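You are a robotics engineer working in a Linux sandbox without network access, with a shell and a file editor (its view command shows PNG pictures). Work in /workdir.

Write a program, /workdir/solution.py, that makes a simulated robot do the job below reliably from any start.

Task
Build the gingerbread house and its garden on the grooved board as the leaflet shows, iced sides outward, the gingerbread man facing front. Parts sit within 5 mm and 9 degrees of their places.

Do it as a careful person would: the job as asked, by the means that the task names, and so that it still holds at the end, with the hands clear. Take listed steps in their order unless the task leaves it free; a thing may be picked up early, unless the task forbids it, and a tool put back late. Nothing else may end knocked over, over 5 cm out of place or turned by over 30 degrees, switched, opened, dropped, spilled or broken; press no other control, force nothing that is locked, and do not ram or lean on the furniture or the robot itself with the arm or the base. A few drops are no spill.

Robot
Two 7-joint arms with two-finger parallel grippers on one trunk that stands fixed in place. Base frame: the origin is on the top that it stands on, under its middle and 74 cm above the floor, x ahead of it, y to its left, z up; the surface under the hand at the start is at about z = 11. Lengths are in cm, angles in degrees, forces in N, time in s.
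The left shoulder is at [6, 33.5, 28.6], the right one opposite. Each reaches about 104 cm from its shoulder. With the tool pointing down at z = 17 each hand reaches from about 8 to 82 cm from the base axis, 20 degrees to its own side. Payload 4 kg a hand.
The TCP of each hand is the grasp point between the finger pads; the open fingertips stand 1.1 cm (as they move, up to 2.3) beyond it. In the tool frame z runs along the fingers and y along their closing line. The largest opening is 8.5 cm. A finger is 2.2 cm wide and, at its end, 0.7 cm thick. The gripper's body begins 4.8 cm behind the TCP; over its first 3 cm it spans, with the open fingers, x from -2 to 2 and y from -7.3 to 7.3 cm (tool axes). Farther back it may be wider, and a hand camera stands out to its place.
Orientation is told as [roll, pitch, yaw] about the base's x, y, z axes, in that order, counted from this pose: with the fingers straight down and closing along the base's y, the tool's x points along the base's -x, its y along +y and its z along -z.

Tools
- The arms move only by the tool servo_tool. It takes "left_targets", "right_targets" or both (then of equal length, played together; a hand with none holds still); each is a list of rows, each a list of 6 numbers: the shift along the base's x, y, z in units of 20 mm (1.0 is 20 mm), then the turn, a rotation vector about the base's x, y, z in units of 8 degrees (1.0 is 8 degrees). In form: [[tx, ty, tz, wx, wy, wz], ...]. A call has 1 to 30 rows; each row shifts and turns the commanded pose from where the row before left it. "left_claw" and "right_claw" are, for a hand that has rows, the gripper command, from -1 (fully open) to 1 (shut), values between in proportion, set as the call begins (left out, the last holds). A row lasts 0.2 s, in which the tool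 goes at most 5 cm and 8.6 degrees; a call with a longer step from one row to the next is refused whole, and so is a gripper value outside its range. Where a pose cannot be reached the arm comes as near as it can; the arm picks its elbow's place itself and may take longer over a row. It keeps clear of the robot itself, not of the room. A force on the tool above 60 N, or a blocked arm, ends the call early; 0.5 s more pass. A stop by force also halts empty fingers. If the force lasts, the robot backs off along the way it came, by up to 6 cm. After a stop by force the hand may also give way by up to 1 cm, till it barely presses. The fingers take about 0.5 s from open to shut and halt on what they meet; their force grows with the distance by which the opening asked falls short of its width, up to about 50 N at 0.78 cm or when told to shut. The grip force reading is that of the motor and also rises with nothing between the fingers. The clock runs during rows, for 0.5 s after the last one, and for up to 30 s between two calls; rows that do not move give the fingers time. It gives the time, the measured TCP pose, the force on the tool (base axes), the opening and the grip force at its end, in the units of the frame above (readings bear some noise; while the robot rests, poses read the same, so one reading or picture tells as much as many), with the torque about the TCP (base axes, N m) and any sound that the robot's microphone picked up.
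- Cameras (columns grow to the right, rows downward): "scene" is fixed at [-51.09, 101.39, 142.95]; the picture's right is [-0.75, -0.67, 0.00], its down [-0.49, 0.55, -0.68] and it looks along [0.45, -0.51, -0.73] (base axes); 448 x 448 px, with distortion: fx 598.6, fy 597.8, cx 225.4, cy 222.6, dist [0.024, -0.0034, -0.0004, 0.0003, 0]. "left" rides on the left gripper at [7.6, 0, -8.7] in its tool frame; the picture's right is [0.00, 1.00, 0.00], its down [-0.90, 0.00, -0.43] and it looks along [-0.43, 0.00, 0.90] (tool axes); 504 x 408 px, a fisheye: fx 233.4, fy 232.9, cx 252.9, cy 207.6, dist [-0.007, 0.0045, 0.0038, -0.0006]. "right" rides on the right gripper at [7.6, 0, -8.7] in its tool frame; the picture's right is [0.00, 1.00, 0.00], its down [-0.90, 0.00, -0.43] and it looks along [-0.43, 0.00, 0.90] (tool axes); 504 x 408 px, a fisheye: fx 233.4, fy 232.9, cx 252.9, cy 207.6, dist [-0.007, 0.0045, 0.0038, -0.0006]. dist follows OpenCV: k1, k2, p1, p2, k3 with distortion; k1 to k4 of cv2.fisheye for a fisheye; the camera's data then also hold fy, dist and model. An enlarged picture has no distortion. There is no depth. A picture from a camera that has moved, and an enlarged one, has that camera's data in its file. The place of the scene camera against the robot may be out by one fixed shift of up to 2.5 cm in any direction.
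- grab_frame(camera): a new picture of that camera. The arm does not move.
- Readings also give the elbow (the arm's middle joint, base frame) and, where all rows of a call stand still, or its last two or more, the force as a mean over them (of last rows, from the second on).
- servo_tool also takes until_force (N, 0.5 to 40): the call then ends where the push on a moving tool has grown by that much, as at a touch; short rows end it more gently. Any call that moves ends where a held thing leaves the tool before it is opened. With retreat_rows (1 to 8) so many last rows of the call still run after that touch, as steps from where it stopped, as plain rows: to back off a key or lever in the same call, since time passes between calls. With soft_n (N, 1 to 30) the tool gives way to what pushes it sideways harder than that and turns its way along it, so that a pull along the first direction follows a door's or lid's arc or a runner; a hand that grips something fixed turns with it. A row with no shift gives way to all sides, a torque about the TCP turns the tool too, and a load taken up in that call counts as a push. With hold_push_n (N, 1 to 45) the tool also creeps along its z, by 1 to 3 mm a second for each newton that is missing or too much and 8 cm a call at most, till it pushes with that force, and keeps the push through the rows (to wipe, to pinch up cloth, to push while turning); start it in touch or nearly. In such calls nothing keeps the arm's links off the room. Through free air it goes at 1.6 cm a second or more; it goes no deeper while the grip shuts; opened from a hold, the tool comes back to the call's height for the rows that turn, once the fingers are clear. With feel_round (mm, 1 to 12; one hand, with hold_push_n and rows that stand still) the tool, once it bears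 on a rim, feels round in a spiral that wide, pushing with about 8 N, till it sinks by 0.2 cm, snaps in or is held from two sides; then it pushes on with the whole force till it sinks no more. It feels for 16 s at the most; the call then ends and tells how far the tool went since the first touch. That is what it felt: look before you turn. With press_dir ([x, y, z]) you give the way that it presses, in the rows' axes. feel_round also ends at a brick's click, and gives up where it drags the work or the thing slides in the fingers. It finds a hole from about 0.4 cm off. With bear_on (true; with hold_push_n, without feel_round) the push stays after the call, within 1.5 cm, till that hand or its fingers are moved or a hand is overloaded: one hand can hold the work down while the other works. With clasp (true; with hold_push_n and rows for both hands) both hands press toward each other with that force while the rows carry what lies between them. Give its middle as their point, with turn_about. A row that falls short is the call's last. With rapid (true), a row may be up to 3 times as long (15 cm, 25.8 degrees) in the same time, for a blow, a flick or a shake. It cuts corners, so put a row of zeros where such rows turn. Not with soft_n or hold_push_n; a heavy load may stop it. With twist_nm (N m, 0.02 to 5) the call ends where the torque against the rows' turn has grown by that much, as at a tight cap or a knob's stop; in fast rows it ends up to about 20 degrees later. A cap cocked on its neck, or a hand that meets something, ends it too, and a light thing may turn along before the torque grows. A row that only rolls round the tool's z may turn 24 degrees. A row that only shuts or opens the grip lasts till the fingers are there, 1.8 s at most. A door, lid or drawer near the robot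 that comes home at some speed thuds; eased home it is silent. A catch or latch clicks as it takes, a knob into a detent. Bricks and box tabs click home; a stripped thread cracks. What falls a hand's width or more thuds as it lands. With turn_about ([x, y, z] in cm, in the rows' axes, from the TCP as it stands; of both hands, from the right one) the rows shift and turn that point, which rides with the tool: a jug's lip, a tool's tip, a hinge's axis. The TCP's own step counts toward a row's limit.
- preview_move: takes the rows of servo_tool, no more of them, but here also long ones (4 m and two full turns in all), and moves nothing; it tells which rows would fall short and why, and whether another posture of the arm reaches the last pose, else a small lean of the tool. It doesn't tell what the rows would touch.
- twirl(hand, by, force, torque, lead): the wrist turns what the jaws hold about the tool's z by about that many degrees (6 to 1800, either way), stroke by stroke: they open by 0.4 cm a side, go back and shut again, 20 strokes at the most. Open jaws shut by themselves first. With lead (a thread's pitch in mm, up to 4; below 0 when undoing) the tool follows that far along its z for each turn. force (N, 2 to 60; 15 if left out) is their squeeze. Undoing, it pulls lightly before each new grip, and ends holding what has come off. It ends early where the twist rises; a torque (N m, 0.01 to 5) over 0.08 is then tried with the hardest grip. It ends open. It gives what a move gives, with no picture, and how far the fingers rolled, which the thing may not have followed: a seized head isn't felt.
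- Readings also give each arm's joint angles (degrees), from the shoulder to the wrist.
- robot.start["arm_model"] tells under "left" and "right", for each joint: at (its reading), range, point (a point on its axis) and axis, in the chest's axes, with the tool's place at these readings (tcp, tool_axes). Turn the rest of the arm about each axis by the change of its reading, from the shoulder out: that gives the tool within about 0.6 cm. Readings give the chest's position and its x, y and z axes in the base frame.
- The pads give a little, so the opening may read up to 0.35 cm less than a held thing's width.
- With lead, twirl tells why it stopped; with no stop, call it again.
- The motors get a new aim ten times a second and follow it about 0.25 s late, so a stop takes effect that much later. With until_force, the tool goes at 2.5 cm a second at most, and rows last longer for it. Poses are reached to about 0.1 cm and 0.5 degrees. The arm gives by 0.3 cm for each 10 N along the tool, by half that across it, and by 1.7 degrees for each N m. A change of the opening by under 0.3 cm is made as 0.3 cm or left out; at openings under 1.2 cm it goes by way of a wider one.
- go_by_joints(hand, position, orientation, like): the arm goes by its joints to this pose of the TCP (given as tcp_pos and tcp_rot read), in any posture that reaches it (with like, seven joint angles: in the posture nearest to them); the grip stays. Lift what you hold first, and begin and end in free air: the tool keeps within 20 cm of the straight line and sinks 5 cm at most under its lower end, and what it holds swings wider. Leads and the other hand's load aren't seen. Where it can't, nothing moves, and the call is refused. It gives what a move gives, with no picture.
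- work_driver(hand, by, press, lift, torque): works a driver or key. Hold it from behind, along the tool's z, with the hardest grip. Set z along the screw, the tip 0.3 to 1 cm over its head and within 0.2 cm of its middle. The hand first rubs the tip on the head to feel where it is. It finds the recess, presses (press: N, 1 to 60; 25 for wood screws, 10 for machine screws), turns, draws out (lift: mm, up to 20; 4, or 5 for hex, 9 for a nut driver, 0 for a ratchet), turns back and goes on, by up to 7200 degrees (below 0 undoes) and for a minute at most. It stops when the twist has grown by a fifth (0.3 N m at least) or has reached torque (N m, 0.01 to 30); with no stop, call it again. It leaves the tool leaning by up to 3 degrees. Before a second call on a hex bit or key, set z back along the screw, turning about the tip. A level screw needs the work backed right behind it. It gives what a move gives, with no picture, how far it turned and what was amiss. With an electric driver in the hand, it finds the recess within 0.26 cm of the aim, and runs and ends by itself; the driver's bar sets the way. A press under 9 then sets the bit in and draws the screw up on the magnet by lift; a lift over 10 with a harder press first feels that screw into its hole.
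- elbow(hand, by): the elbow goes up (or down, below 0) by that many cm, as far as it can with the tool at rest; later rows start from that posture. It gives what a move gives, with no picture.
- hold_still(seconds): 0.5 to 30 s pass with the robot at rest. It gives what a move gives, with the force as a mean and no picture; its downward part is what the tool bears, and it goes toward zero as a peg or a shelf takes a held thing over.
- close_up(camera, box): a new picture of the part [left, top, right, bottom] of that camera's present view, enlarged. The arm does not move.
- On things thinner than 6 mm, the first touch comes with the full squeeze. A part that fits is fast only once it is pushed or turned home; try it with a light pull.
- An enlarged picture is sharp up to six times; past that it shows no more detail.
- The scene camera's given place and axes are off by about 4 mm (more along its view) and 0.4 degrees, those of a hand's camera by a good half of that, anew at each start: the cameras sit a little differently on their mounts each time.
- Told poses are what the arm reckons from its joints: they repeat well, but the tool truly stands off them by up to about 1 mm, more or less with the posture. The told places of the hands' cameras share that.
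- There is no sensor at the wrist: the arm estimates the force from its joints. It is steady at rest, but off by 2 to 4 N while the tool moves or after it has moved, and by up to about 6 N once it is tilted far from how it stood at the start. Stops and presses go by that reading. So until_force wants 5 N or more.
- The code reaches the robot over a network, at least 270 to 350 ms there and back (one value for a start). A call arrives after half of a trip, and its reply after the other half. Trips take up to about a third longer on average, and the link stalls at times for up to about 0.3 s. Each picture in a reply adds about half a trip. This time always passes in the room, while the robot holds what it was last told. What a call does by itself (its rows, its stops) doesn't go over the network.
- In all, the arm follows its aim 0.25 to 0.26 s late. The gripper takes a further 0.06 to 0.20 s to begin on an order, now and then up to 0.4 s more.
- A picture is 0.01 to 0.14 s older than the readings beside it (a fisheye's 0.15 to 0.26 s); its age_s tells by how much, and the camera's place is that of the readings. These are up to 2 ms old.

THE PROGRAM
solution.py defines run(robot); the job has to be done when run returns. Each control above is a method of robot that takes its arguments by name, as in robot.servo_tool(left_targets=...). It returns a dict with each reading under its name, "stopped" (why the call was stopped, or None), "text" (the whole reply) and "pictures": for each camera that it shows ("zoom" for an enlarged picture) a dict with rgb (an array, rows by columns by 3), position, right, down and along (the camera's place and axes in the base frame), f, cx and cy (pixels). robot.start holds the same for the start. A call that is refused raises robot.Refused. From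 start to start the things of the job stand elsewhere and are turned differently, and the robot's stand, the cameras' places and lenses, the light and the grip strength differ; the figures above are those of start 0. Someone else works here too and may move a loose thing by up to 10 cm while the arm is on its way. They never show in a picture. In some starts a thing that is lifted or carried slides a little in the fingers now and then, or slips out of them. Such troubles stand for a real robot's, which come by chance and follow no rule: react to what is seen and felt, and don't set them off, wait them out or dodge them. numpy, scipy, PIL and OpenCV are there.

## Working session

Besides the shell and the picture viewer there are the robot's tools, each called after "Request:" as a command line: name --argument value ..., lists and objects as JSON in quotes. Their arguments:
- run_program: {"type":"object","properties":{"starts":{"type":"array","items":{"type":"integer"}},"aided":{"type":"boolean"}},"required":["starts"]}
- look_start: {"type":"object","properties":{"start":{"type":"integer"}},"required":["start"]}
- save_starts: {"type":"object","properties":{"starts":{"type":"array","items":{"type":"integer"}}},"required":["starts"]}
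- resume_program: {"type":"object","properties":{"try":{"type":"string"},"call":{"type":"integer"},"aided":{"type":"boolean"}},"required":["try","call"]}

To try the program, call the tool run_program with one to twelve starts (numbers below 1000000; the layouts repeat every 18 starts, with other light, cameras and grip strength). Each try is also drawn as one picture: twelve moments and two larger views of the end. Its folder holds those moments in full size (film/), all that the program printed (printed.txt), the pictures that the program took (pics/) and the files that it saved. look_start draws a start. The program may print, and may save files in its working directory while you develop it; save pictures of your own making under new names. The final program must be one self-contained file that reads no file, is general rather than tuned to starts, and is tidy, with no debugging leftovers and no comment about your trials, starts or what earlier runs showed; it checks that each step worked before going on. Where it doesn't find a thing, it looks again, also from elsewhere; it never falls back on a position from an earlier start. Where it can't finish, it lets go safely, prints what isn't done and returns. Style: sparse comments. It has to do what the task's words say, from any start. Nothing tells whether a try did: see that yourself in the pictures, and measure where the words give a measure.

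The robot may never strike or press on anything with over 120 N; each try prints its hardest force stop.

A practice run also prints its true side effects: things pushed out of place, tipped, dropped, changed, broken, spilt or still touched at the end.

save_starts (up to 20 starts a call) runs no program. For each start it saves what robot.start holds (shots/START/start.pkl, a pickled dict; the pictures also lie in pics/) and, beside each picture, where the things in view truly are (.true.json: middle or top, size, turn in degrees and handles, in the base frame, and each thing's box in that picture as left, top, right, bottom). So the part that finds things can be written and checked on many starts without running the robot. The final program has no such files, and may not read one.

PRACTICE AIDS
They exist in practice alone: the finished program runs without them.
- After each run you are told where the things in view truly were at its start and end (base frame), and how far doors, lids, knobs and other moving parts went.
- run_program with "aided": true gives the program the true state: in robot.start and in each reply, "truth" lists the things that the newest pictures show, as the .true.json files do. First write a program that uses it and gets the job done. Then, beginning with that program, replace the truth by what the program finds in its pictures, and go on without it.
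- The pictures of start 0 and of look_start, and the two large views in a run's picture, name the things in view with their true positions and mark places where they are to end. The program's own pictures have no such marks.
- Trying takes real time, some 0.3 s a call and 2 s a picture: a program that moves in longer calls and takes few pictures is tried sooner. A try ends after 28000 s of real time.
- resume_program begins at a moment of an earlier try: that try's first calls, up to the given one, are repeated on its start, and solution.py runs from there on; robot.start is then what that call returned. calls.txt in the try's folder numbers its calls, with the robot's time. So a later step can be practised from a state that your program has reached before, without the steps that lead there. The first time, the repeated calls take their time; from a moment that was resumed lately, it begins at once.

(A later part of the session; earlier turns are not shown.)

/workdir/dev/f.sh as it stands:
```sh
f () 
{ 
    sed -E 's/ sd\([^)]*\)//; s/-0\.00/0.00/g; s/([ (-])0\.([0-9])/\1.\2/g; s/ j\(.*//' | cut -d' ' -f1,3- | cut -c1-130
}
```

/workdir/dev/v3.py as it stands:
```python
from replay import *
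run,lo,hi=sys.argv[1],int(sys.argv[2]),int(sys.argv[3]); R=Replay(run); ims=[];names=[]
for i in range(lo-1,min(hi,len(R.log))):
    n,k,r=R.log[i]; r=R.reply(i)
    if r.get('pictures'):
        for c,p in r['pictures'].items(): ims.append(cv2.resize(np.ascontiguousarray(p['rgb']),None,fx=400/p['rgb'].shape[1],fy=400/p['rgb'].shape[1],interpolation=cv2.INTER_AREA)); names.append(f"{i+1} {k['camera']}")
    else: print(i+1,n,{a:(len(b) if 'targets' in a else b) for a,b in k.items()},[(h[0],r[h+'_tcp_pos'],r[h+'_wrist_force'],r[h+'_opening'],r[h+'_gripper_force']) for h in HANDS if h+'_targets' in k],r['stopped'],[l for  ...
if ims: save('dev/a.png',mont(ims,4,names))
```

View /workdir/dev/a.png

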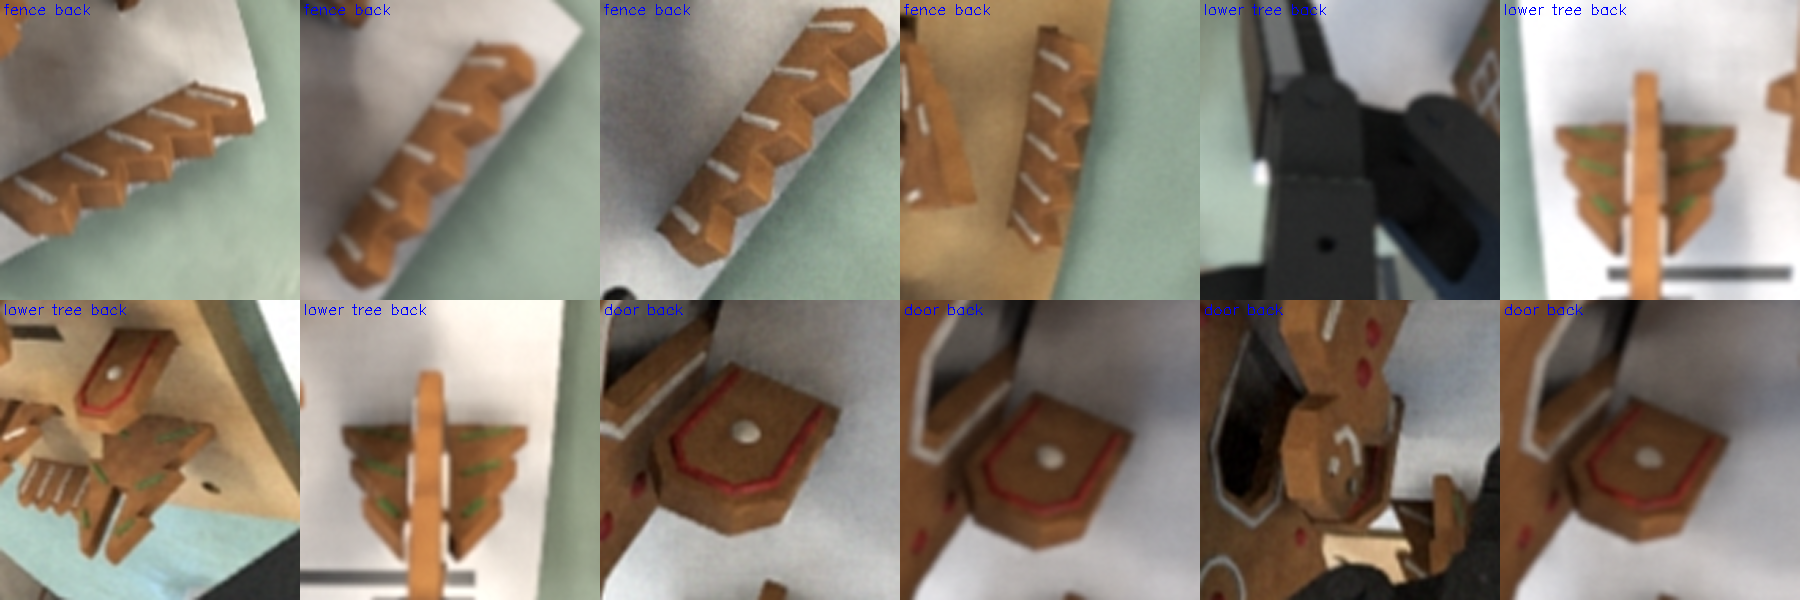

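```bash
cd /workdir; source dev/f.sh; sed -n '/== chimney/,/== lower/p' runs/014_start11/notes.txt | grep -v register | head -20 | f | cut -c1-110; echo; grep -B3 -m4 "shifted" runs/014_start17/notes.txt | grep -E "inspect|hover" | f | cut -c1-110;  grep -B3 -m2 "shifted" runs/014_start12/notes.txt | grep -E "inspect|hover" | f | cut -c1-110; grep -B3 -m1 "shifted" runs/014_start3/notes.txt | grep -E "inspect|hover" | f | cut -c1-110; grep -B8 -m1 "does not sit" runs/014_start11/notes.txt | grep -v register| f | cut -c1-120; grep -h -A9 "== chimney" runs/014_start{0,3}/notes.txt | grep -E "again|near|inspect" | f; grep -h "released" runs/014*/notes.txt | grep "roof" | f | cut -c1-100;  python3 dev/v3.py 014_start11 218 226 >/dev/null
```

```text
217 plan == chimney right g(.6 -.0 4.9) z(-.50 .00 -.87) at (11 -21) to (.0 7.5)
219 again (.11 .20 .00)(.0 .0 4.8)
221 trouble it is gone
224 look_for chimney 1
227 look_for chimney 0
227 plan == chimney right g(.6 -.0 4.9) z(-.50 .00 -.87) at (11 -21) to (.0 7.5)
229 again (.08 .20 .00)(.0 .0 2.0)
231 trouble it is gone
234 look_for chimney 1
237 look_for chimney 0
237 plan == chimney right g(.6 -.0 4.9) z(-.50 .00 -.87) at (11 -21) to (.0 7.5)
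239 again (.08 .24 .00)(.0 .0 6.3)
241 trouble it is gone
244 look_for chimney 1
247 look_for chimney 0
247 plan == chimney right g(.6 -.0 4.9) z(-.50 .00 -.87) at (11 -21) to (.0 7.5)
249 again (.11 .15 .00)(.0 .0 6.4)
251 near (.24 -.01 .00)(.0 .0 1.1)
253 grip 2.79 1.7N F(.6 3.7 .7) 
257 inspect 52/81 (-.27 .04 .02)(.5 1.0 -.7) g2.79/1.2

44 inspect 127/181 (-.08 .07 .14)(.0 .7 .0) T plain gab(-.01 -.10 .06) y-0 t1 g0.67/2.7
47 hover 116/214 (-.03 -.01 .08)(-.1 -.1 .1) T plain gab(.16 .02 .05) y-0 t0 g0.67/2.5 L167
51 inspect 119/174 (-.10 .07 .13)(.0 .8 .0) T plain gab(.02 -.07 .03) y-0 t1 g0.67/3.1
54 hover 105/214 (-.03 -.04 .06)(-.1 -.1 .1) T plain gab(.05 -.03 .06) y0 t1 g0.67/2.8 L167
58 inspect 121/177 (-.08 .07 .13)(.0 .8 .0) T plain gab(.00 -.03 -.03) y-0 t1 g0.67/3.2
61 hover 115/216 (-.03 -.03 .07)(-.1 -.0 .1) T plain gab(.15 .01 .08) y0 t1 g0.67/2.8 L161
65 inspect 121/180 (-.09 .07 .13)(.0 .7 .0) T plain gab(.04 .00 .01) y-0 t1 g0.67/2.6
68 hover 129/219 (-.02 -.04 .05)(-.1 -.0 .2) T plain gab(.17 .03 .01) y-0 t0 g0.67/3.5 L178
186 inspect 156/288 (-.17 .06 .25)(.2 3.1 -1.5) g1.99/2.8
189 hover 114/258 (-.07 -.14 -.02)(.1 -.0 .1) g1.99/2.9 L205
193 inspect 138/296 (-.13 .15 .21)(1.4 3.3 -.4) g1.99/2.9
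196 hover 103/256 (-.15 -.13 .02)(-.8 -.4 -.5) g1.99/2.9 L182
183 inspect 191/298 (-.06 -.22 -.17)(-.1 -2.4 1.2) g2.00/3.1
186 hover 99/244 (.01 -.04 -.01)(-.2 -.1 .2) g2.00/2.8 L138
279 hover 85/98 (.08 -.01 .00)(.0 .0 .0) T lower tre(-.05 -.06 .10) y-0 t0 g0.68/3.8 L94
280 steer (.00 -.07 -.03)(-.2 .1 -.1) F(1.3 2.2 2.8) 
281 steer (.05 -.10 .00)(-.1 -.1 -.1) F(-.1 1.0 .7) 
283 probe 71/78 (-.12 -.01 .01)(-.0 .8 .0) T lower tre(-.11 -.11 .13) y-0 t1 g0.68/4.2 RISE .06 dF -2.1
284 steer (-.01 -.04 .05)(-.1 -.1 -.1) F(-.7 1.4 2.1) 
288 released 104/145 (.53 .09 -.42)(.6 .4 .3) T lower tre(-.59 -.13 .42) y-1 t0 g1.60/0.0
288 trouble it does not sit at its place
171 again (-.12 -.03 .00)(.0 .0 5.3)
173 near (.05 -.01 .00)(.0 .0 -.6)
182 inspect 41/80 (-.06 .06 .09)(.4 -.3 .0) g2.75/2.9
201 again (-.01 -.27 .00)(.0 .0 -1.1)
203 near (.00 -.03 .00)(.0 .0 .1)
211 inspect 59/84 (.03 -.02 .00)(-.2 .1 .1) g2.76/4.4
148 released 223/224 (-.05 .06 -.01)(.1 -.2 .2) T roof pane(.08 -.03 .07) y-0 t40 g2.95/0.0
169 released 97/116 (.18 -.06 -.09)(-.1 .2 .2) T roof pane(-.03 -.07 .28) y180 t40 g3.04/0.2
171 released 141/180 (.05 -.28 -.03)(-.2 -.6 -1.1) T roof pane(-.44 -.07 -.15) y-179 t40 g2.99/0.1
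196 released 173/196 (.50 -.17 -.01)(.1 -.6 -1.1) T roof pane(.09 -.21 .31) y-0 t40 g3.00/0.0
257 released 106/108 (.07 -.07 -.15)(.2 -.9 .4) T roof pane(-.18 -.03 .18) y-0 t40 g3.00/0.1
171 released 153/211 (-.22 .07 -.02)(.0 -.5 .7) T roof pane(-.44 .13 -.23) y-1 t40 g2.96/0.1
```

View /workdir/dev/a.png

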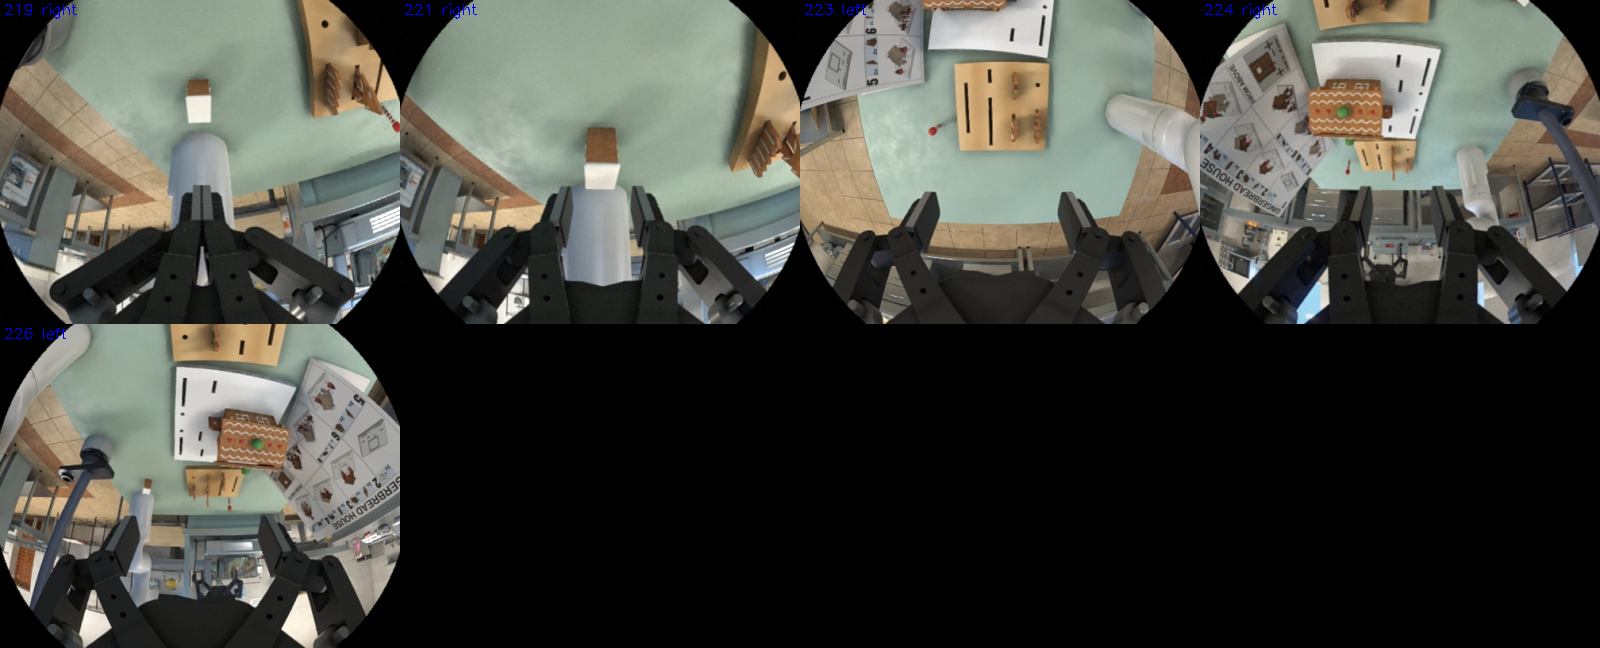

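```bash
cd /workdir; ls; ls dev src; wc -l src/*; cat dev/mk.sh
```

```text
__pycache__
dev
pics
runs
shots
solution.py
src
start0
dev:
a.png
b.png
base.py
c.png
core.py
e1.py
f.sh
g1.py
g2.py
g3.py
g4.py
g5.py
kin.py
layouts.json
lg.py
m_left0.png
m_left1.png
m_right0.png
m_right1.png
m_scene0.png
m_scene1.png
mk.sh
mont.py
old013
rect.py
replay.py
scenes.pkl
survey.py
t1.py
t10.py
t2.py
t3.py
t4.py
t5.py
t6.py
t7.py
t8.py
t9.py
u1.py
u2.py
u3.py
u4.py
u5.py
u6.py
u7.py
u8.py
v1.py
v2.py
v3.py
v4.py
vw.py
w1.py
w2.py
w3.py
w4.py
w5.py
wrap.py
x1.py
x2.py
x3.py
x4.py
x5.py
x6.py

src:
m0_geom.py
m1_shapes.py
m2_vision.py
m3_arm.py
m4_scene.py
m5_plan.py
m6_job.py
  115 src/m0_geom.py
  228 src/m1_shapes.py
  198 src/m2_vision.py
  182 src/m3_arm.py
  121 src/m4_scene.py
  306 src/m5_plan.py
  329 src/m6_job.py
 1479 total
#!/bin/bash
cd /workdir; cat src/m*.py dev/wrap.py > solution.py; [ -n "$1" ] && echo "$1" >> solution.py; python3 -m py_compile solution.py && echo built; date
```

```bash
cd /workdir; cat src/m0_geom.py src/m1_shapes.py
```

```text
"""Builds the gingerbread house and its garden. Lengths are in cm, poses are 4x4 matrices."""
import itertools
from collections import Counter, namedtuple
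from contextlib import suppress
from functools import cache, cached_property

import cv2
import numpy as np
from scipy.optimize import least_squares
from scipy.spatial.transform import Rotation

HANDS = ("left", "right")
OTHER = {"left": "right", "right": "left"}
SIDE = {"left": 1.0, "right": -1.0}


class Trouble(Exception):
    """A step did not work."""


# ---------------------------------------------------------------- geometry

def rodrigues(vector):
    return cv2.Rodrigues(np.asarray(vector, float))[0]


def rotvec(matrix):
    sine = np.array([matrix[2, 1] - matrix[1, 2], matrix[0, 2] - matrix[2, 0], matrix[1, 0] - matrix[0, 1]]) / 2
    size, cosine = np.linalg.norm(sine), (np.trace(matrix[:3, :3]) - 1) / 2
    if cosine < -0.99:
        return Rotation.from_matrix(matrix[:3, :3]).as_rotvec()
    return sine * np.arctan2(size, cosine) / max(size, 1e-15)


def frame(rotation, position):
    pose = np.eye(4)
    pose[:3, :3], pose[:3, 3] = rotation, position
    return pose


def shift(x=0.0, y=0.0, z=0.0):
    return frame(np.eye(3), (x, y, z))


def turn(axis, degrees):
    return frame(rodrigues(np.eye(3)["xyz".index(axis)] * np.radians(degrees)), 0.0)


def nudge(six):
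    return frame(rodrigues(six[3:]), six[:3])


def inverse(pose):
    return frame(pose[:3, :3].T, -pose[:3, :3].T @ pose[:3, 3])


def carry(pose, points):
    return np.asarray(points, float) @ pose[:3, :3].T + pose[:3, 3]


def difference(a, b):
    """Shift and turn from pose a to pose b, in a's axes."""
    step = inverse(a) @ b
    return np.r_[step[:3, 3], rotvec(step)]


def stride(a, b):
    """Shift and turn from pose a to pose b, in the base's axes."""
    return np.r_[b[:3, 3] - a[:3, 3], rotvec(b[:3, :3] @ a[:3, :3].T)]


def blend(a, b, fraction):
    step = stride(a, b) * fraction
    return frame(rodrigues(step[3:]) @ a[:3, :3], a[:3, 3] + step[:3])


def lifted(pose, z):
    return shift(z=max(0.0, z - pose[2, 3])) @ pose


def unit(vectors):
    return vectors / (np.linalg.norm(vectors, axis=-1, keepdims=True) + 1e-12)


def heading(pose):
    return np.degrees(np.arctan2(pose[1, 0], pose[0, 0]))


def level(pose, z=0.0):
    return shift(pose[0, 3], pose[1, 3], z) @ turn("z", heading(pose))


def wrap(degrees):
    return (degrees + 180.0) % 360.0 - 180.0


def rectangle(x0, x1, y0, y1):
    return [(x0, y0), (x1, y0), (x1, y1), (x0, y1)]


def circle(radius, x=0.0, y=0.0, corners=20):
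    angles = np.arange(corners) * 2 * np.pi / corners
    return np.c_[x + radius * np.cos(angles), y + radius * np.sin(angles)]


def mirrored(half):
    return list(half) + [(-x, y) for x, y in reversed(half) if x]


def spread(a, b, spacing, inset=0.0):
    length = np.linalg.norm(b - a)
    inset = min(inset, 0.45 * length)
    count = max(1, round((length - 2 * inset) / spacing))
    along = inset + (np.arange(count) + 0.5) / count * (length - 2 * inset)
    return a + along[:, None] * (b - a) / length


# ---------------------------------------------------------------- shapes

FLAT, UPRIGHT, SIDEWAYS = np.eye(4), turn("x", 90), turn("z", 90) @ turn("x", 90)


def prism(ring, low, high, place):
    """The two ends, the side normals and the axis of a prism."""
    ring = np.array(ring, float)
    if cv2.contourArea(np.float32(ring), True) < 0:
        ring = ring[::-1]
    lower, upper = (carry(place, np.c_[ring, np.full(len(ring), z)]) for z in (low, high))
    return lower, upper, unit(np.cross(np.roll(lower, -1, 0) - lower, place[:3, 2])), place[:3, 2]


def edges(prisms):
    for lower, upper, sides, axis in prisms:
        for i in range(len(lower)):
            yield lower[i - 1], lower[i], sides[i - 1], -axis
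            yield upper[i - 1], upper[i], sides[i - 1], axis
            if np.cross(sides[i - 1], sides[i]) @ axis > 0:
                yield lower[i], upper[i], sides[i - 1], sides[i]


def faces(prisms):
    """Polygons that cover the prisms, with sides short enough to bend in a fisheye."""
    for lower, upper, _, _ in prisms:
        for ring in (lower, upper, *np.stack([lower, np.roll(lower, -1, 0), np.roll(upper, -1, 0), upper], 1)):
            yield np.concatenate([np.linspace(a, b, 1 + int(np.linalg.norm(b - a) / 2.5), endpoint=False)
                                  for a, b in zip(ring, np.roll(ring, -1, 0))])


class Shape:
    """A solid made of prisms, each given as (ring, low, high, placement). The first one has the colour."""

    def __init__(self, parts, colour="biscuit"):
        self.parts, self.colour = parts, colour
        self.prisms = [prism(*part) for part in parts]
        self.corners = np.concatenate([np.r_[lower, upper] for lower, upper, _, _ in self.prisms])
        self.middle = (self.corners.min(0) + self.corners.max(0)) / 2
        self.radius = np.linalg.norm(self.corners - self.middle, axis=1).max()
        self.marks = self.corners

    def miss(self, a, b):
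        """How far the solid's points are apart at most between two poses."""
        return np.linalg.norm(carry(a, self.marks) - carry(b, self.marks), axis=1).max()

    @cached_property
    def faces(self):
        return list(faces(self.prisms))

    @property
    def cover(self):
        """The faces that can hide its own outline."""
        return self.faces

    @cached_property
    def cloud(self):
        points = np.concatenate([self.corners] + [spread(a, b, 0.7) for a, b, _, _ in edges(self.prisms)])
        return points[np.unique(np.round(points / 0.25), axis=0, return_index=True)[1]]

    @cached_property
    def planes(self):
        hulls = [prism(cv2.convexHull(np.float32(ring))[:, 0], *rest) for ring, *rest in self.parts]
        normals = [np.r_[sides, [-axis, axis]] for _, _, sides, axis in hulls]
        anchors = np.concatenate([np.r_[lower, lower[:1], upper[:1]] for lower, upper, _, _ in hulls])
        starts = np.cumsum([0] + [len(n) for n in normals[:-1]])
        normals = np.concatenate(normals)
        return normals.T, (normals * anchors).sum(1), starts

    def gap(self, points):
        """A lower bound of the points' distance from the convex hulls of the prisms."""
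        normals, offsets, starts = self.planes
        near = points[((points > self.corners.min(0) - 2) & (points < self.corners.max(0) + 2)).all(1)]
        return np.maximum.reduceat(near @ normals - offsets, starts, axis=1).min(initial=2.0)

    @cached_property
    def samples(self):
        return np.array([np.r_[p, unit(b - a), first, second] for a, b, first, second in edges(self.prisms[:1])
                         for p in spread(a, b, 0.25, 0.15)])

    def outline(self, eye):
        """Points, directions and outward normals of the edges that are in silhouette from eye."""
        points, along, first, second = np.split(self.samples, 4, axis=1)
        sight = eye - points
        keep = ((first * sight).sum(1) > 0) != ((second * sight).sum(1) > 0)
        return points[keep], along[keep], (first + second)[keep]


class Slab(Shape):
    """A flat block, known by the rims of its top and of the holes in it."""
    cover = ()

    def __init__(self, ring, height, colour, holes=(), islands=()):
        super().__init__([(ring, 0.0, height, FLAT)], colour)
        rims = []
        for rings, sign, spacing in (([ring], 1, 0.4), (islands, 1, 0.35), (holes, -1, 0.3)):
            for _, top, sides, _ in (prism(each, 0.0, height, FLAT) for each in rings):
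                for a, b, side in zip(top, np.roll(top, -1, 0), sides):
                    rims += [np.r_[p, unit(b - a), sign * side] for p in spread(a, b, spacing, 0.2)]
        self.rims = np.array(rims)

    def outline(self, eye):
        return np.split(self.rims, 3, axis=1)


class Post(Shape):
    """A stick with red bands and a red head, which is given as (radius, height) pairs."""

    def __init__(self, stem, bands, head):
        widest = max(head)[0]
        super().__init__([(circle(0.9 * widest, corners=10), head[1][1], head[-2][1], FLAT),
                          (circle(stem, corners=8), 0.0, head[-1][1], FLAT)], "red")
        self.stem, self.bands, self.marks = stem, bands, np.outer([0.0, head[-1][1]], [0.0, 0.0, 1.0])
        self.head = np.concatenate([np.c_[circle(r, corners=36), np.full(36, z)] for r, z in head])

    @cached_property
    def cover(self):
        return list(faces(self.prisms[:1]))

    def outline(self, eye):
        up, sight = np.array([0.0, 0.0, 1.0]), unit(eye - self.head.mean(0))
        side = unit(np.cross(up, sight))
        near = np.cross(side, up)
        rows = [np.r_[self.head[np.argmax(self.head @ outward)], np.cross(outward, sight), outward]
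                for outward in circle(1.0) @ [side, np.cross(sight, side)]]
        for (low, high), sign in itertools.product(self.bands, (-1, 1)):
            rows += [np.r_[sign * self.stem * side + z * up, up, sign * side] for z in np.linspace(low, high, 5)[1:4]]
            rows.append(np.r_[self.stem * near + (high if sign > 0 else low) * up, side, sign * up])
        return np.split(np.array(rows), 3, axis=1)


THICK, GROOVE, TOP, SEAT = 0.7, 0.76, 1.8, 0.6
WIDEST, TIP = 8.5, 2.35


def plate(half_outline):
    """x runs along a plate and z up from its foot; its iced side looks toward -y."""
    return Shape([(mirrored(half_outline), -THICK / 2, THICK / 2, UPRIGHT)])


def slot(x, y, length, width=GROOVE):
    return rectangle(x - length / 2, x + length / 2, y - width / 2, y + width / 2)


def box(x0, x1, y0, y1, z0, z1):
    return rectangle(x0, x1, y0, y1), z0, z1, FLAT


def rod(radius, low, high):
    return circle(radius, corners=12), low, high, FLAT


BOARD = Slab(
    slot(0, 0, 29, 25), TOP, "white",
    holes=[slot(0, 4.5, 11.06, 12.04), slot(-2.2, -3.39, GROOVE, 2.86), slot(4.2, -6.0, 3.46)]
    + [ring for s in (-1, 1)
       for ring in (slot(s * 10.6, -4.8, 3.06), slot(s * 8.5, -10.8, 7.26), circle(0.5, s * 2.7, -10.8, 10))],
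    islands=[slot(0, 4.5, 9.54, 10.52)])
RACK = Shape([box(-9.95, 9.95, -17.45, 2.45, 0.0, 1.6)])
LEAFLET = Shape([([(0.0, 0.0), (18.5, 0.0), (18.5, 26.8), (17.6, 26.8)], -21.2, 21.2, SIDEWAYS)])
MAST = Shape([rod(5.1, 0.0, 6.0), box(-10.0, 7.5, -3.2, 3.2, 6.0, 13.0), rod(2.5, 13.0, 60.0)])
COLUMN = Shape([rod(4.9, 0.0, 20.0), rod(7.2, 20.0, 34.0)])
SURROUNDINGS = Shape([box(-40.0, 40.0, -72.0, -62.0, 0.0, 70.0)])
UPPER_ARM = Shape([rod(5.5, 0.0, 42.0)])

TIERS = [(3.1, 0.0), (1.68, 2.37), (2.49, 2.37), (1.27, 4.57), (1.9, 4.57)]
EAVES = [(5.5, 0.0), (5.5, 5.07), (7.03, 6.05), (7.75, 6.93), (7.32, 7.35), (6.85, 6.82), (0.0, 12.55)]
SHAPES = {
    "wall": plate([(5.25, 0.0), (5.25, 7.42)]),
    "plain gable": plate(EAVES),
    "doorway gable": plate([(0.0, 5.48), (0.68, 5.48), (1.38, 4.74), (1.38, 0.0)] + EAVES),
    "door": plate([(1.4, 0.0), (1.4, 4.45), (0.7, 5.3)]),
    "lower tree": plate([(1.5, 0.0), (1.5, 1.3)] + [(x, z + 1.3) for x, z in TIERS]
                        + [(0.75, 7.8), (0.39, 7.6), (0.39, 4.87)]),
    "upper tree": plate([(0.39, 3.53), (0.39, 0.33), (0.62, 0.0)] + TIERS + [(0.0, 8.05)]),
    "fence": plate([(3.6, 0.0), (3.6, 3.3), (2.88, 4.2), (2.16, 3.3), (1.44, 4.2), (0.72, 3.3), (0.0, 4.2)]),
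    "man": plate([(1.7, 0.0), (1.7, 1.25), (1.05, 3.8), (2.0, 3.9), (2.3, 4.4), (2.0, 4.9), (0.6, 5.2),
                  (1.0, 5.7), (1.0, 6.45), (0.5, 7.0)]),
    "roof": Shape([box(-4.35, 4.35, -7.5, 7.5, 0.0, THICK), rod(1.05, THICK, 2.3)]),
    "chimney": Shape([(mirrored([(0.0, 1.4), (1.7, 0.0), (1.9, 0.0), (1.9, 4.05)]), -1.3, 1.3, UPRIGHT),
                      box(-2.0, 2.0, -1.4, 1.4, 4.05, 4.5)]),
    "post": Post(0.45, [(1.4, 1.8), (2.2, 2.6), (3.0, 3.4)],
                 [(0.5, 4.0), (0.75, 4.4), (0.84, 4.8), (0.84, 5.4), (0.75, 5.8), (0.55, 6.15), (0.25, 6.3)]),
}
TOPS = {
    "rack": Slab(slot(0, -7.5, 19.9, 19.9), 1.6, "biscuit"),
    "leaflet": Slab(slot(0, 8.5, 42.0, 17.0), 0.2, "red"),
    "roof": Slab(slot(0, 0, 8.7, 15.0), THICK, "biscuit"),
    "chimney": Slab(slot(0, 0, 4.0, 2.8), 4.5, "white"),
    "post": Slab(circle(0.85, corners=12), 5.2, "red"),
}


def drawn_back(opening):
    """How far the fingertips are drawn back from where they are when shut."""
    return 1.2 * (opening / WIDEST) ** 2.7


@cache
def gripper(opening, whole=True):
    """The hand in the tool frame; without whole, only what its own camera sees of it."""
    half, back = opening / 2, drawn_back(opening)
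    parts = [(mirrored([(1.6, -5.0), (4.3, -8.3), (4.3, -10.0)]), -1.85, 1.85, SIDEWAYS)]
    for side in (-1, 1):
        knuckle = [(half + 0.2, 1.45), (half + 1.5, 1.45), (half + 3.3, 2.1), (half + 3.7, 2.7), (half + 0.2, 3.3)]
        links = [(half + 3.7, 2.7 + back), (6.5 + 0.25 * half, 6.4 + 0.65 * half),
                 (6.2 + 0.2 * half, 7.3 + 0.6 * half), (3.0, 6.0 + 0.6 * half), (half + 0.2, 3.3 + back)]
        for ring, lift, width in ((rectangle(half, half + 0.7, -TIP, 1.5), back, 1.1),
                                  (rectangle(half, half + 1.4, -1.7, 2.0), back, 0.8),
                                  (knuckle, back, 1.45), (links, 0.0, 1.85)):
            parts.append(([(side * y, -h - lift) for y, h in ring], -width, width, SIDEWAYS))
    if whole:
        parts += [rod(4.1, -31.0, -10.0), box(3.5, 9.9, -1.5, 1.5, -12.5, -8.4),
                  box(-5.7, -3.0, -1.6, 1.6, -12.5, -8.3), box(3.0, 8.2, -4.6, 4.6, -18.0, -13.2)]
    return Shape(parts)


def clearance(shape, pose, others):
    """The least gap between a shape and others, which are (shape, pose) pairs; 2 cm counts as free."""
    least, middle = 2.0, carry(pose, shape.middle)
    for other, place in others:
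        if np.linalg.norm(carry(place, other.middle) - middle) < shape.radius + other.radius + least:
            relative = inverse(pose) @ place
            least = min(least, shape.gap(carry(relative, other.cloud)),
                        other.gap(carry(inverse(relative), shape.cloud)))
    return least
```

```bash
cd /workdir; cat src/m2_vision.py
```

```text
# ---------------------------------------------------------------- vision

MOUNT = shift(7.57, 0.0, -8.73) @ turn("y", -25.49) @ turn("z", 90)

COLOURS = {
    "white": lambda r, g, b: np.minimum(np.minimum(r, g), b),
    "biscuit": lambda r, g, b: (2 * r - g - b) / (r + g + b + 0.12),
    "red": lambda r, g, b: (r - 2 * g + b) / (r + g + b + 0.12),
}


class View:
    """A picture with its lens and the place of its camera."""

    def __init__(self, picture, mount=MOUNT):
        axes = np.transpose([picture[key] for key in ("right", "down", "along")])
        self.tool = frame(Rotation.from_matrix(axes).as_matrix(), picture["position"]) @ inverse(MOUNT)
        self.pose = self.tool @ mount
        self.rgb = np.float32(picture["rgb"]) / 255
        self.size = np.array(self.rgb.shape[1::-1])
        self.focal = np.array([picture["f"], picture.get("fy", picture["f"])])
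        self.centre = np.array([picture["cx"], picture["cy"]]) - 0.5
        self.fisheye = picture["dist"] if picture.get("model") == "fisheye" else None
        self.rim = np.full(self.rgb.shape[:2], self.fisheye is not None, np.uint8)
        cv2.circle(self.rim, self.centre.astype(int).tolist(), self.size[0] // 2 - 8, 0, -1)
        self.hidden, self.own, self.layers = self.rim, [], {}

    def project(self, points):
        local = (points - self.pose[:3, 3]) @ self.pose[:3, :3]
        if self.fisheye is None:
            return local[..., :2] / np.maximum(local[..., 2:], 0.5) * self.focal + self.centre
        radius = np.linalg.norm(local[..., :2], axis=-1, keepdims=True) + 1e-9
        angle = np.arctan2(radius, local[..., 2:])
        bent = angle * np.polyval([*self.fisheye[::-1], 1.0], np.minimum(angle, 1.3) ** 2)
        return local[..., :2] / radius * bent * self.focal + self.centre

    def scale(self, points):
        """Pixels to the centimetre at the points."""
        return self.focal[0] / np.linalg.norm(points - self.pose[:3, 3], axis=-1)

    def layer(self, colour):
        if colour not in self.layers:
            self.layers[colour] = COLOURS[colour](*cv2.split(cv2.GaussianBlur(self.rgb, (0, 0), 0.8)))
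        return self.layers[colour]

    def paint(self, polygons, pose):
        mask = np.zeros_like(self.rim)
        points = carry(pose, np.concatenate(polygons))
        ahead = (points - self.pose[:3, 3]) @ self.pose[:3, 2] > 1.0
        pixels = np.round(np.clip(self.project(points), -4000, 4000) * 8).astype(np.int32)
        ends = np.cumsum([len(polygon) for polygon in polygons])
        for first, last in zip([0, *ends], ends):
            if ahead[first:last].any():
                cv2.fillPoly(mask, [pixels[first:last][ahead[first:last]]], 1, shift=3)
        return mask

    def hide(self, solids, margin=3):
        """Leaves out the robot and the solids, which are (shape, pose) pairs, from now on."""
        mask = self.rim.copy()
        for shape, pose in [*self.own, *solids]:
            mask |= self.paint(shape.faces, pose)
        self.hidden = cv2.dilate(mask, np.ones((2 * margin + 1, 2 * margin + 1), np.uint8))
        return self

    def free(self, pixels):
        x, y = np.round(np.clip(pixels, 0, self.size - 1)).astype(int).T
        return ((pixels > 3) & (pixels < self.size - 4)).all(-1) & (self.hidden[y, x] == 0).T


def sample(image, pixels):
    pixels = np.float32(pixels)
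    return cv2.remap(image, pixels[..., 0], pixels[..., 1], cv2.INTER_LINEAR, borderMode=cv2.BORDER_REPLICATE)


def visible_outline(view, shape, pose, floor=-1.0):
    """Outline points above the floor, in the shape's frame, that the view can show, with pixels and normals."""
    points, along, outward = shape.outline(carry(inverse(pose), view.pose[:3, 3]))
    pixels = view.project(carry(pose, points))
    tangent = unit(view.project(carry(pose, points + 0.01 * along)) - pixels)
    normal = np.c_[-tangent[:, 1], tangent[:, 0]]
    normal *= np.sign(((view.project(carry(pose, points + 0.01 * outward)) - pixels) * normal).sum(1))[:, None]
    keep = view.free(pixels) & (points[:, 2] > floor)
    if keep.any() and shape.cover:
        keep &= sample(view.paint(shape.cover, pose), (pixels + 2.5 * normal)[None])[0] == 0
    return points[keep], pixels[keep], normal[keep]


def edge_offsets(image, pixels, normal, reach):
    """How far along each normal the image falls most steeply, and by how much."""
    steps = np.arange(-np.ceil(reach) - 2, np.ceil(reach) + 2.1, 0.5)
    profile = sample(image, pixels[:, None] + steps[None, :, None] * normal[:, None])
    fall, steps = profile[:, :-6] - profile[:, 6:], steps[3:-3]
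    best = np.argmax(fall * np.exp(-0.35 * (steps / reach) ** 2), axis=1)
    rows, inner = np.arange(len(best)), np.clip(best, 1, len(steps) - 2)
    before, peak, after = (fall[rows, inner + k] for k in (-1, 0, 1))
    fraction = np.clip(0.5 * (before - after) / np.minimum(before - 2 * peak + after, -1e-6), -1.5, 1.5)
    return steps[inner] + 0.5 * fraction, np.where(best == inner, peak, 0.0)


Fit = namedtuple("Fit", "pose expected found share covariance")


def fit(shape, pose, views, doubt, reaches, axes=np.eye(4), prior=None, floor=-1.0):
    """Fits the shape's outline to the views' edges, which are sought within each of the reaches in turn.

    doubt is that of the prior pose, in cm and degrees along the axes, which are a pose in the shape's frame.
    Blur makes edges swell, so each view's swell is fitted too.
    """
    def moved(six):
        return pose @ axes @ nudge(six) @ inverse(axes)

    prior = pose if prior is None else prior
    stiffness = 1.0 / np.r_[doubt[:3], np.radians(doubt[3:]), np.full(len(views), 0.3)]
    swell = np.zeros(len(views))
    for reach in reaches:
        matches = []
        for index, view in enumerate(views):
            points, pixels, normal = visible_outline(view, shape, pose, floor)
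            if len(points):
                width = max(2.0, reach * view.scale(carry(pose, shape.middle)))
                offset, contrast = edge_offsets(view.layer(shape.colour), pixels, normal, width)
                weight = np.clip((contrast - 0.04) / 0.1, 0.0, 1.0)
                matches.append((index, points, normal, (pixels * normal).sum(1) + offset, weight, width))
        for _ in range(4):
            rows, errors = [np.diag(stiffness)], [-stiffness * np.r_[difference(prior @ axes, pose @ axes), swell]]
            probes = [pose] + [moved(1e-4 * axis) for axis in np.eye(6)]
            expected = found = 0
            for index, points, normal, goal, weight, width in matches:
                values = (views[index].project(np.array([carry(probe, points) for probe in probes])) * normal).sum(2)
                error = goal - values[0] - swell[index]
                trust = np.sqrt(weight) / (1 + (error / max(0.8, 0.3 * width)) ** 2) / 1.5
                slopes = np.c_[(values[1:] - values[0]).T / 1e-4, np.eye(len(views))[[index] * len(points)]]
                rows.append(slopes * trust[:, None])
                errors.append(error * trust)
                expected += len(points)
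                found += int(((np.abs(error) < max(1.2, 0.6 * width)) & (weight > 0.3)).sum())
            system = np.vstack(rows)
            covariance = np.linalg.inv(system.T @ system)
            step = covariance @ system.T @ np.concatenate(errors)
            pose, swell = moved(step[:6]), swell + step[6:]
    return Fit(pose, expected, found, found / max(expected, 1), covariance[:6, :6])


def search(slab, views, region, yaws, count=1, cell=0.4):
    """The best level poses for the slab's top in a region (x0, x1, y0, y1), as (contrast, pose) pairs."""
    border = np.ceil(slab.radius + np.abs(slab.middle[:2]).max())
    xs, ys = (np.arange(low - border, high + border, cell) for low, high in np.reshape(region, (2, 2)))
    grid = np.stack(np.meshgrid(xs, ys, slab.rims[0, 2], indexing="ij"), -1)[:, :, 0]
    total, weight = np.zeros((2, *grid.shape[:2]), np.float32)
    for view in views:
        pixels = view.project(grid)
        share = view.free(pixels) * view.scale(grid) ** 2
        total += share * sample(view.layer(slab.colour), pixels)
        weight += share
    seen = np.float32(weight > 0)
    image = total / np.maximum(weight, 1e-6)
    half = int(border / cell)
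    scores = []
    for yaw in yaws:
        means = []
        for depth in (-0.55, 0.45):
            cells = np.round(carry(turn("z", yaw), slab.rims[:, :3] + depth * slab.rims[:, 6:]) / cell).astype(int)
            kernel = np.zeros((2 * half + 1, 2 * half + 1), np.float32)
            np.add.at(kernel, (cells[:, 0] + half, cells[:, 1] + half), 1 / len(cells))
            means.append([cv2.filter2D(layer, -1, kernel)[half:-half, half:-half] for layer in (image, seen)])
        (inside, inner), (outside, outer) = means
        contrast = inside / np.maximum(inner, 1e-3) - outside / np.maximum(outer, 1e-3)
        scores.append(contrast * np.clip(2 * np.minimum(inner, outer) - 0.6, 0.0, 1.0))
    best, which = np.max(scores, axis=0), np.argmax(scores, axis=0)
    found = []
    for _ in range(count):
        i, j = np.unravel_index(np.argmax(best), best.shape)
        found.append((best[i, j], shift(xs[i + half], ys[j + half]) @ turn("z", yaws[which[i, j]])))
        cv2.circle(best, (int(j), int(i)), int(0.7 * slab.radius / cell), -1.0, -1)
    return found


def calibrate(views, board):
    """The cameras' true mounts and the board's pose, from each hand's views of the board."""
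    sightings = []
    for index, hand in enumerate(HANDS):
        for view in views[hand]:
            seen = fit(BOARD, board, [view], [1, 1, 1, 1, 1, 2], [1.0, 0.6, 0.4, 0.25, 0.2])
            if seen.found > 100 and seen.share > 0.6:
                noise = seen.covariance + np.diag(np.repeat([0.04, 0.0015], 3) ** 2)
                weights = np.linalg.inv(np.linalg.cholesky(noise))
                sightings.append((index, view.tool, inverse(view.pose) @ seen.pose, weights))
    doubt = np.r_[np.tile(np.repeat([0.2, 0.005], 3), 2), 2.0, 2.0, 0.03, 0.0007, 0.0007, 0.1]

    def errors(x):
        *mounts, place = (base @ nudge(six) for base, six in zip((MOUNT, MOUNT, board), x.reshape(3, 6)))
        return np.concatenate([weights @ difference(place, tool @ mounts[index] @ seen)
                               for index, tool, seen, weights in sightings] + [x / doubt])

    solution = least_squares(errors, np.zeros(18), x_scale=doubt).x.reshape(3, 6)
    return {hand: MOUNT @ nudge(six) for hand, six in zip(HANDS, solution)}, level(board @ nudge(solution[2]))
```

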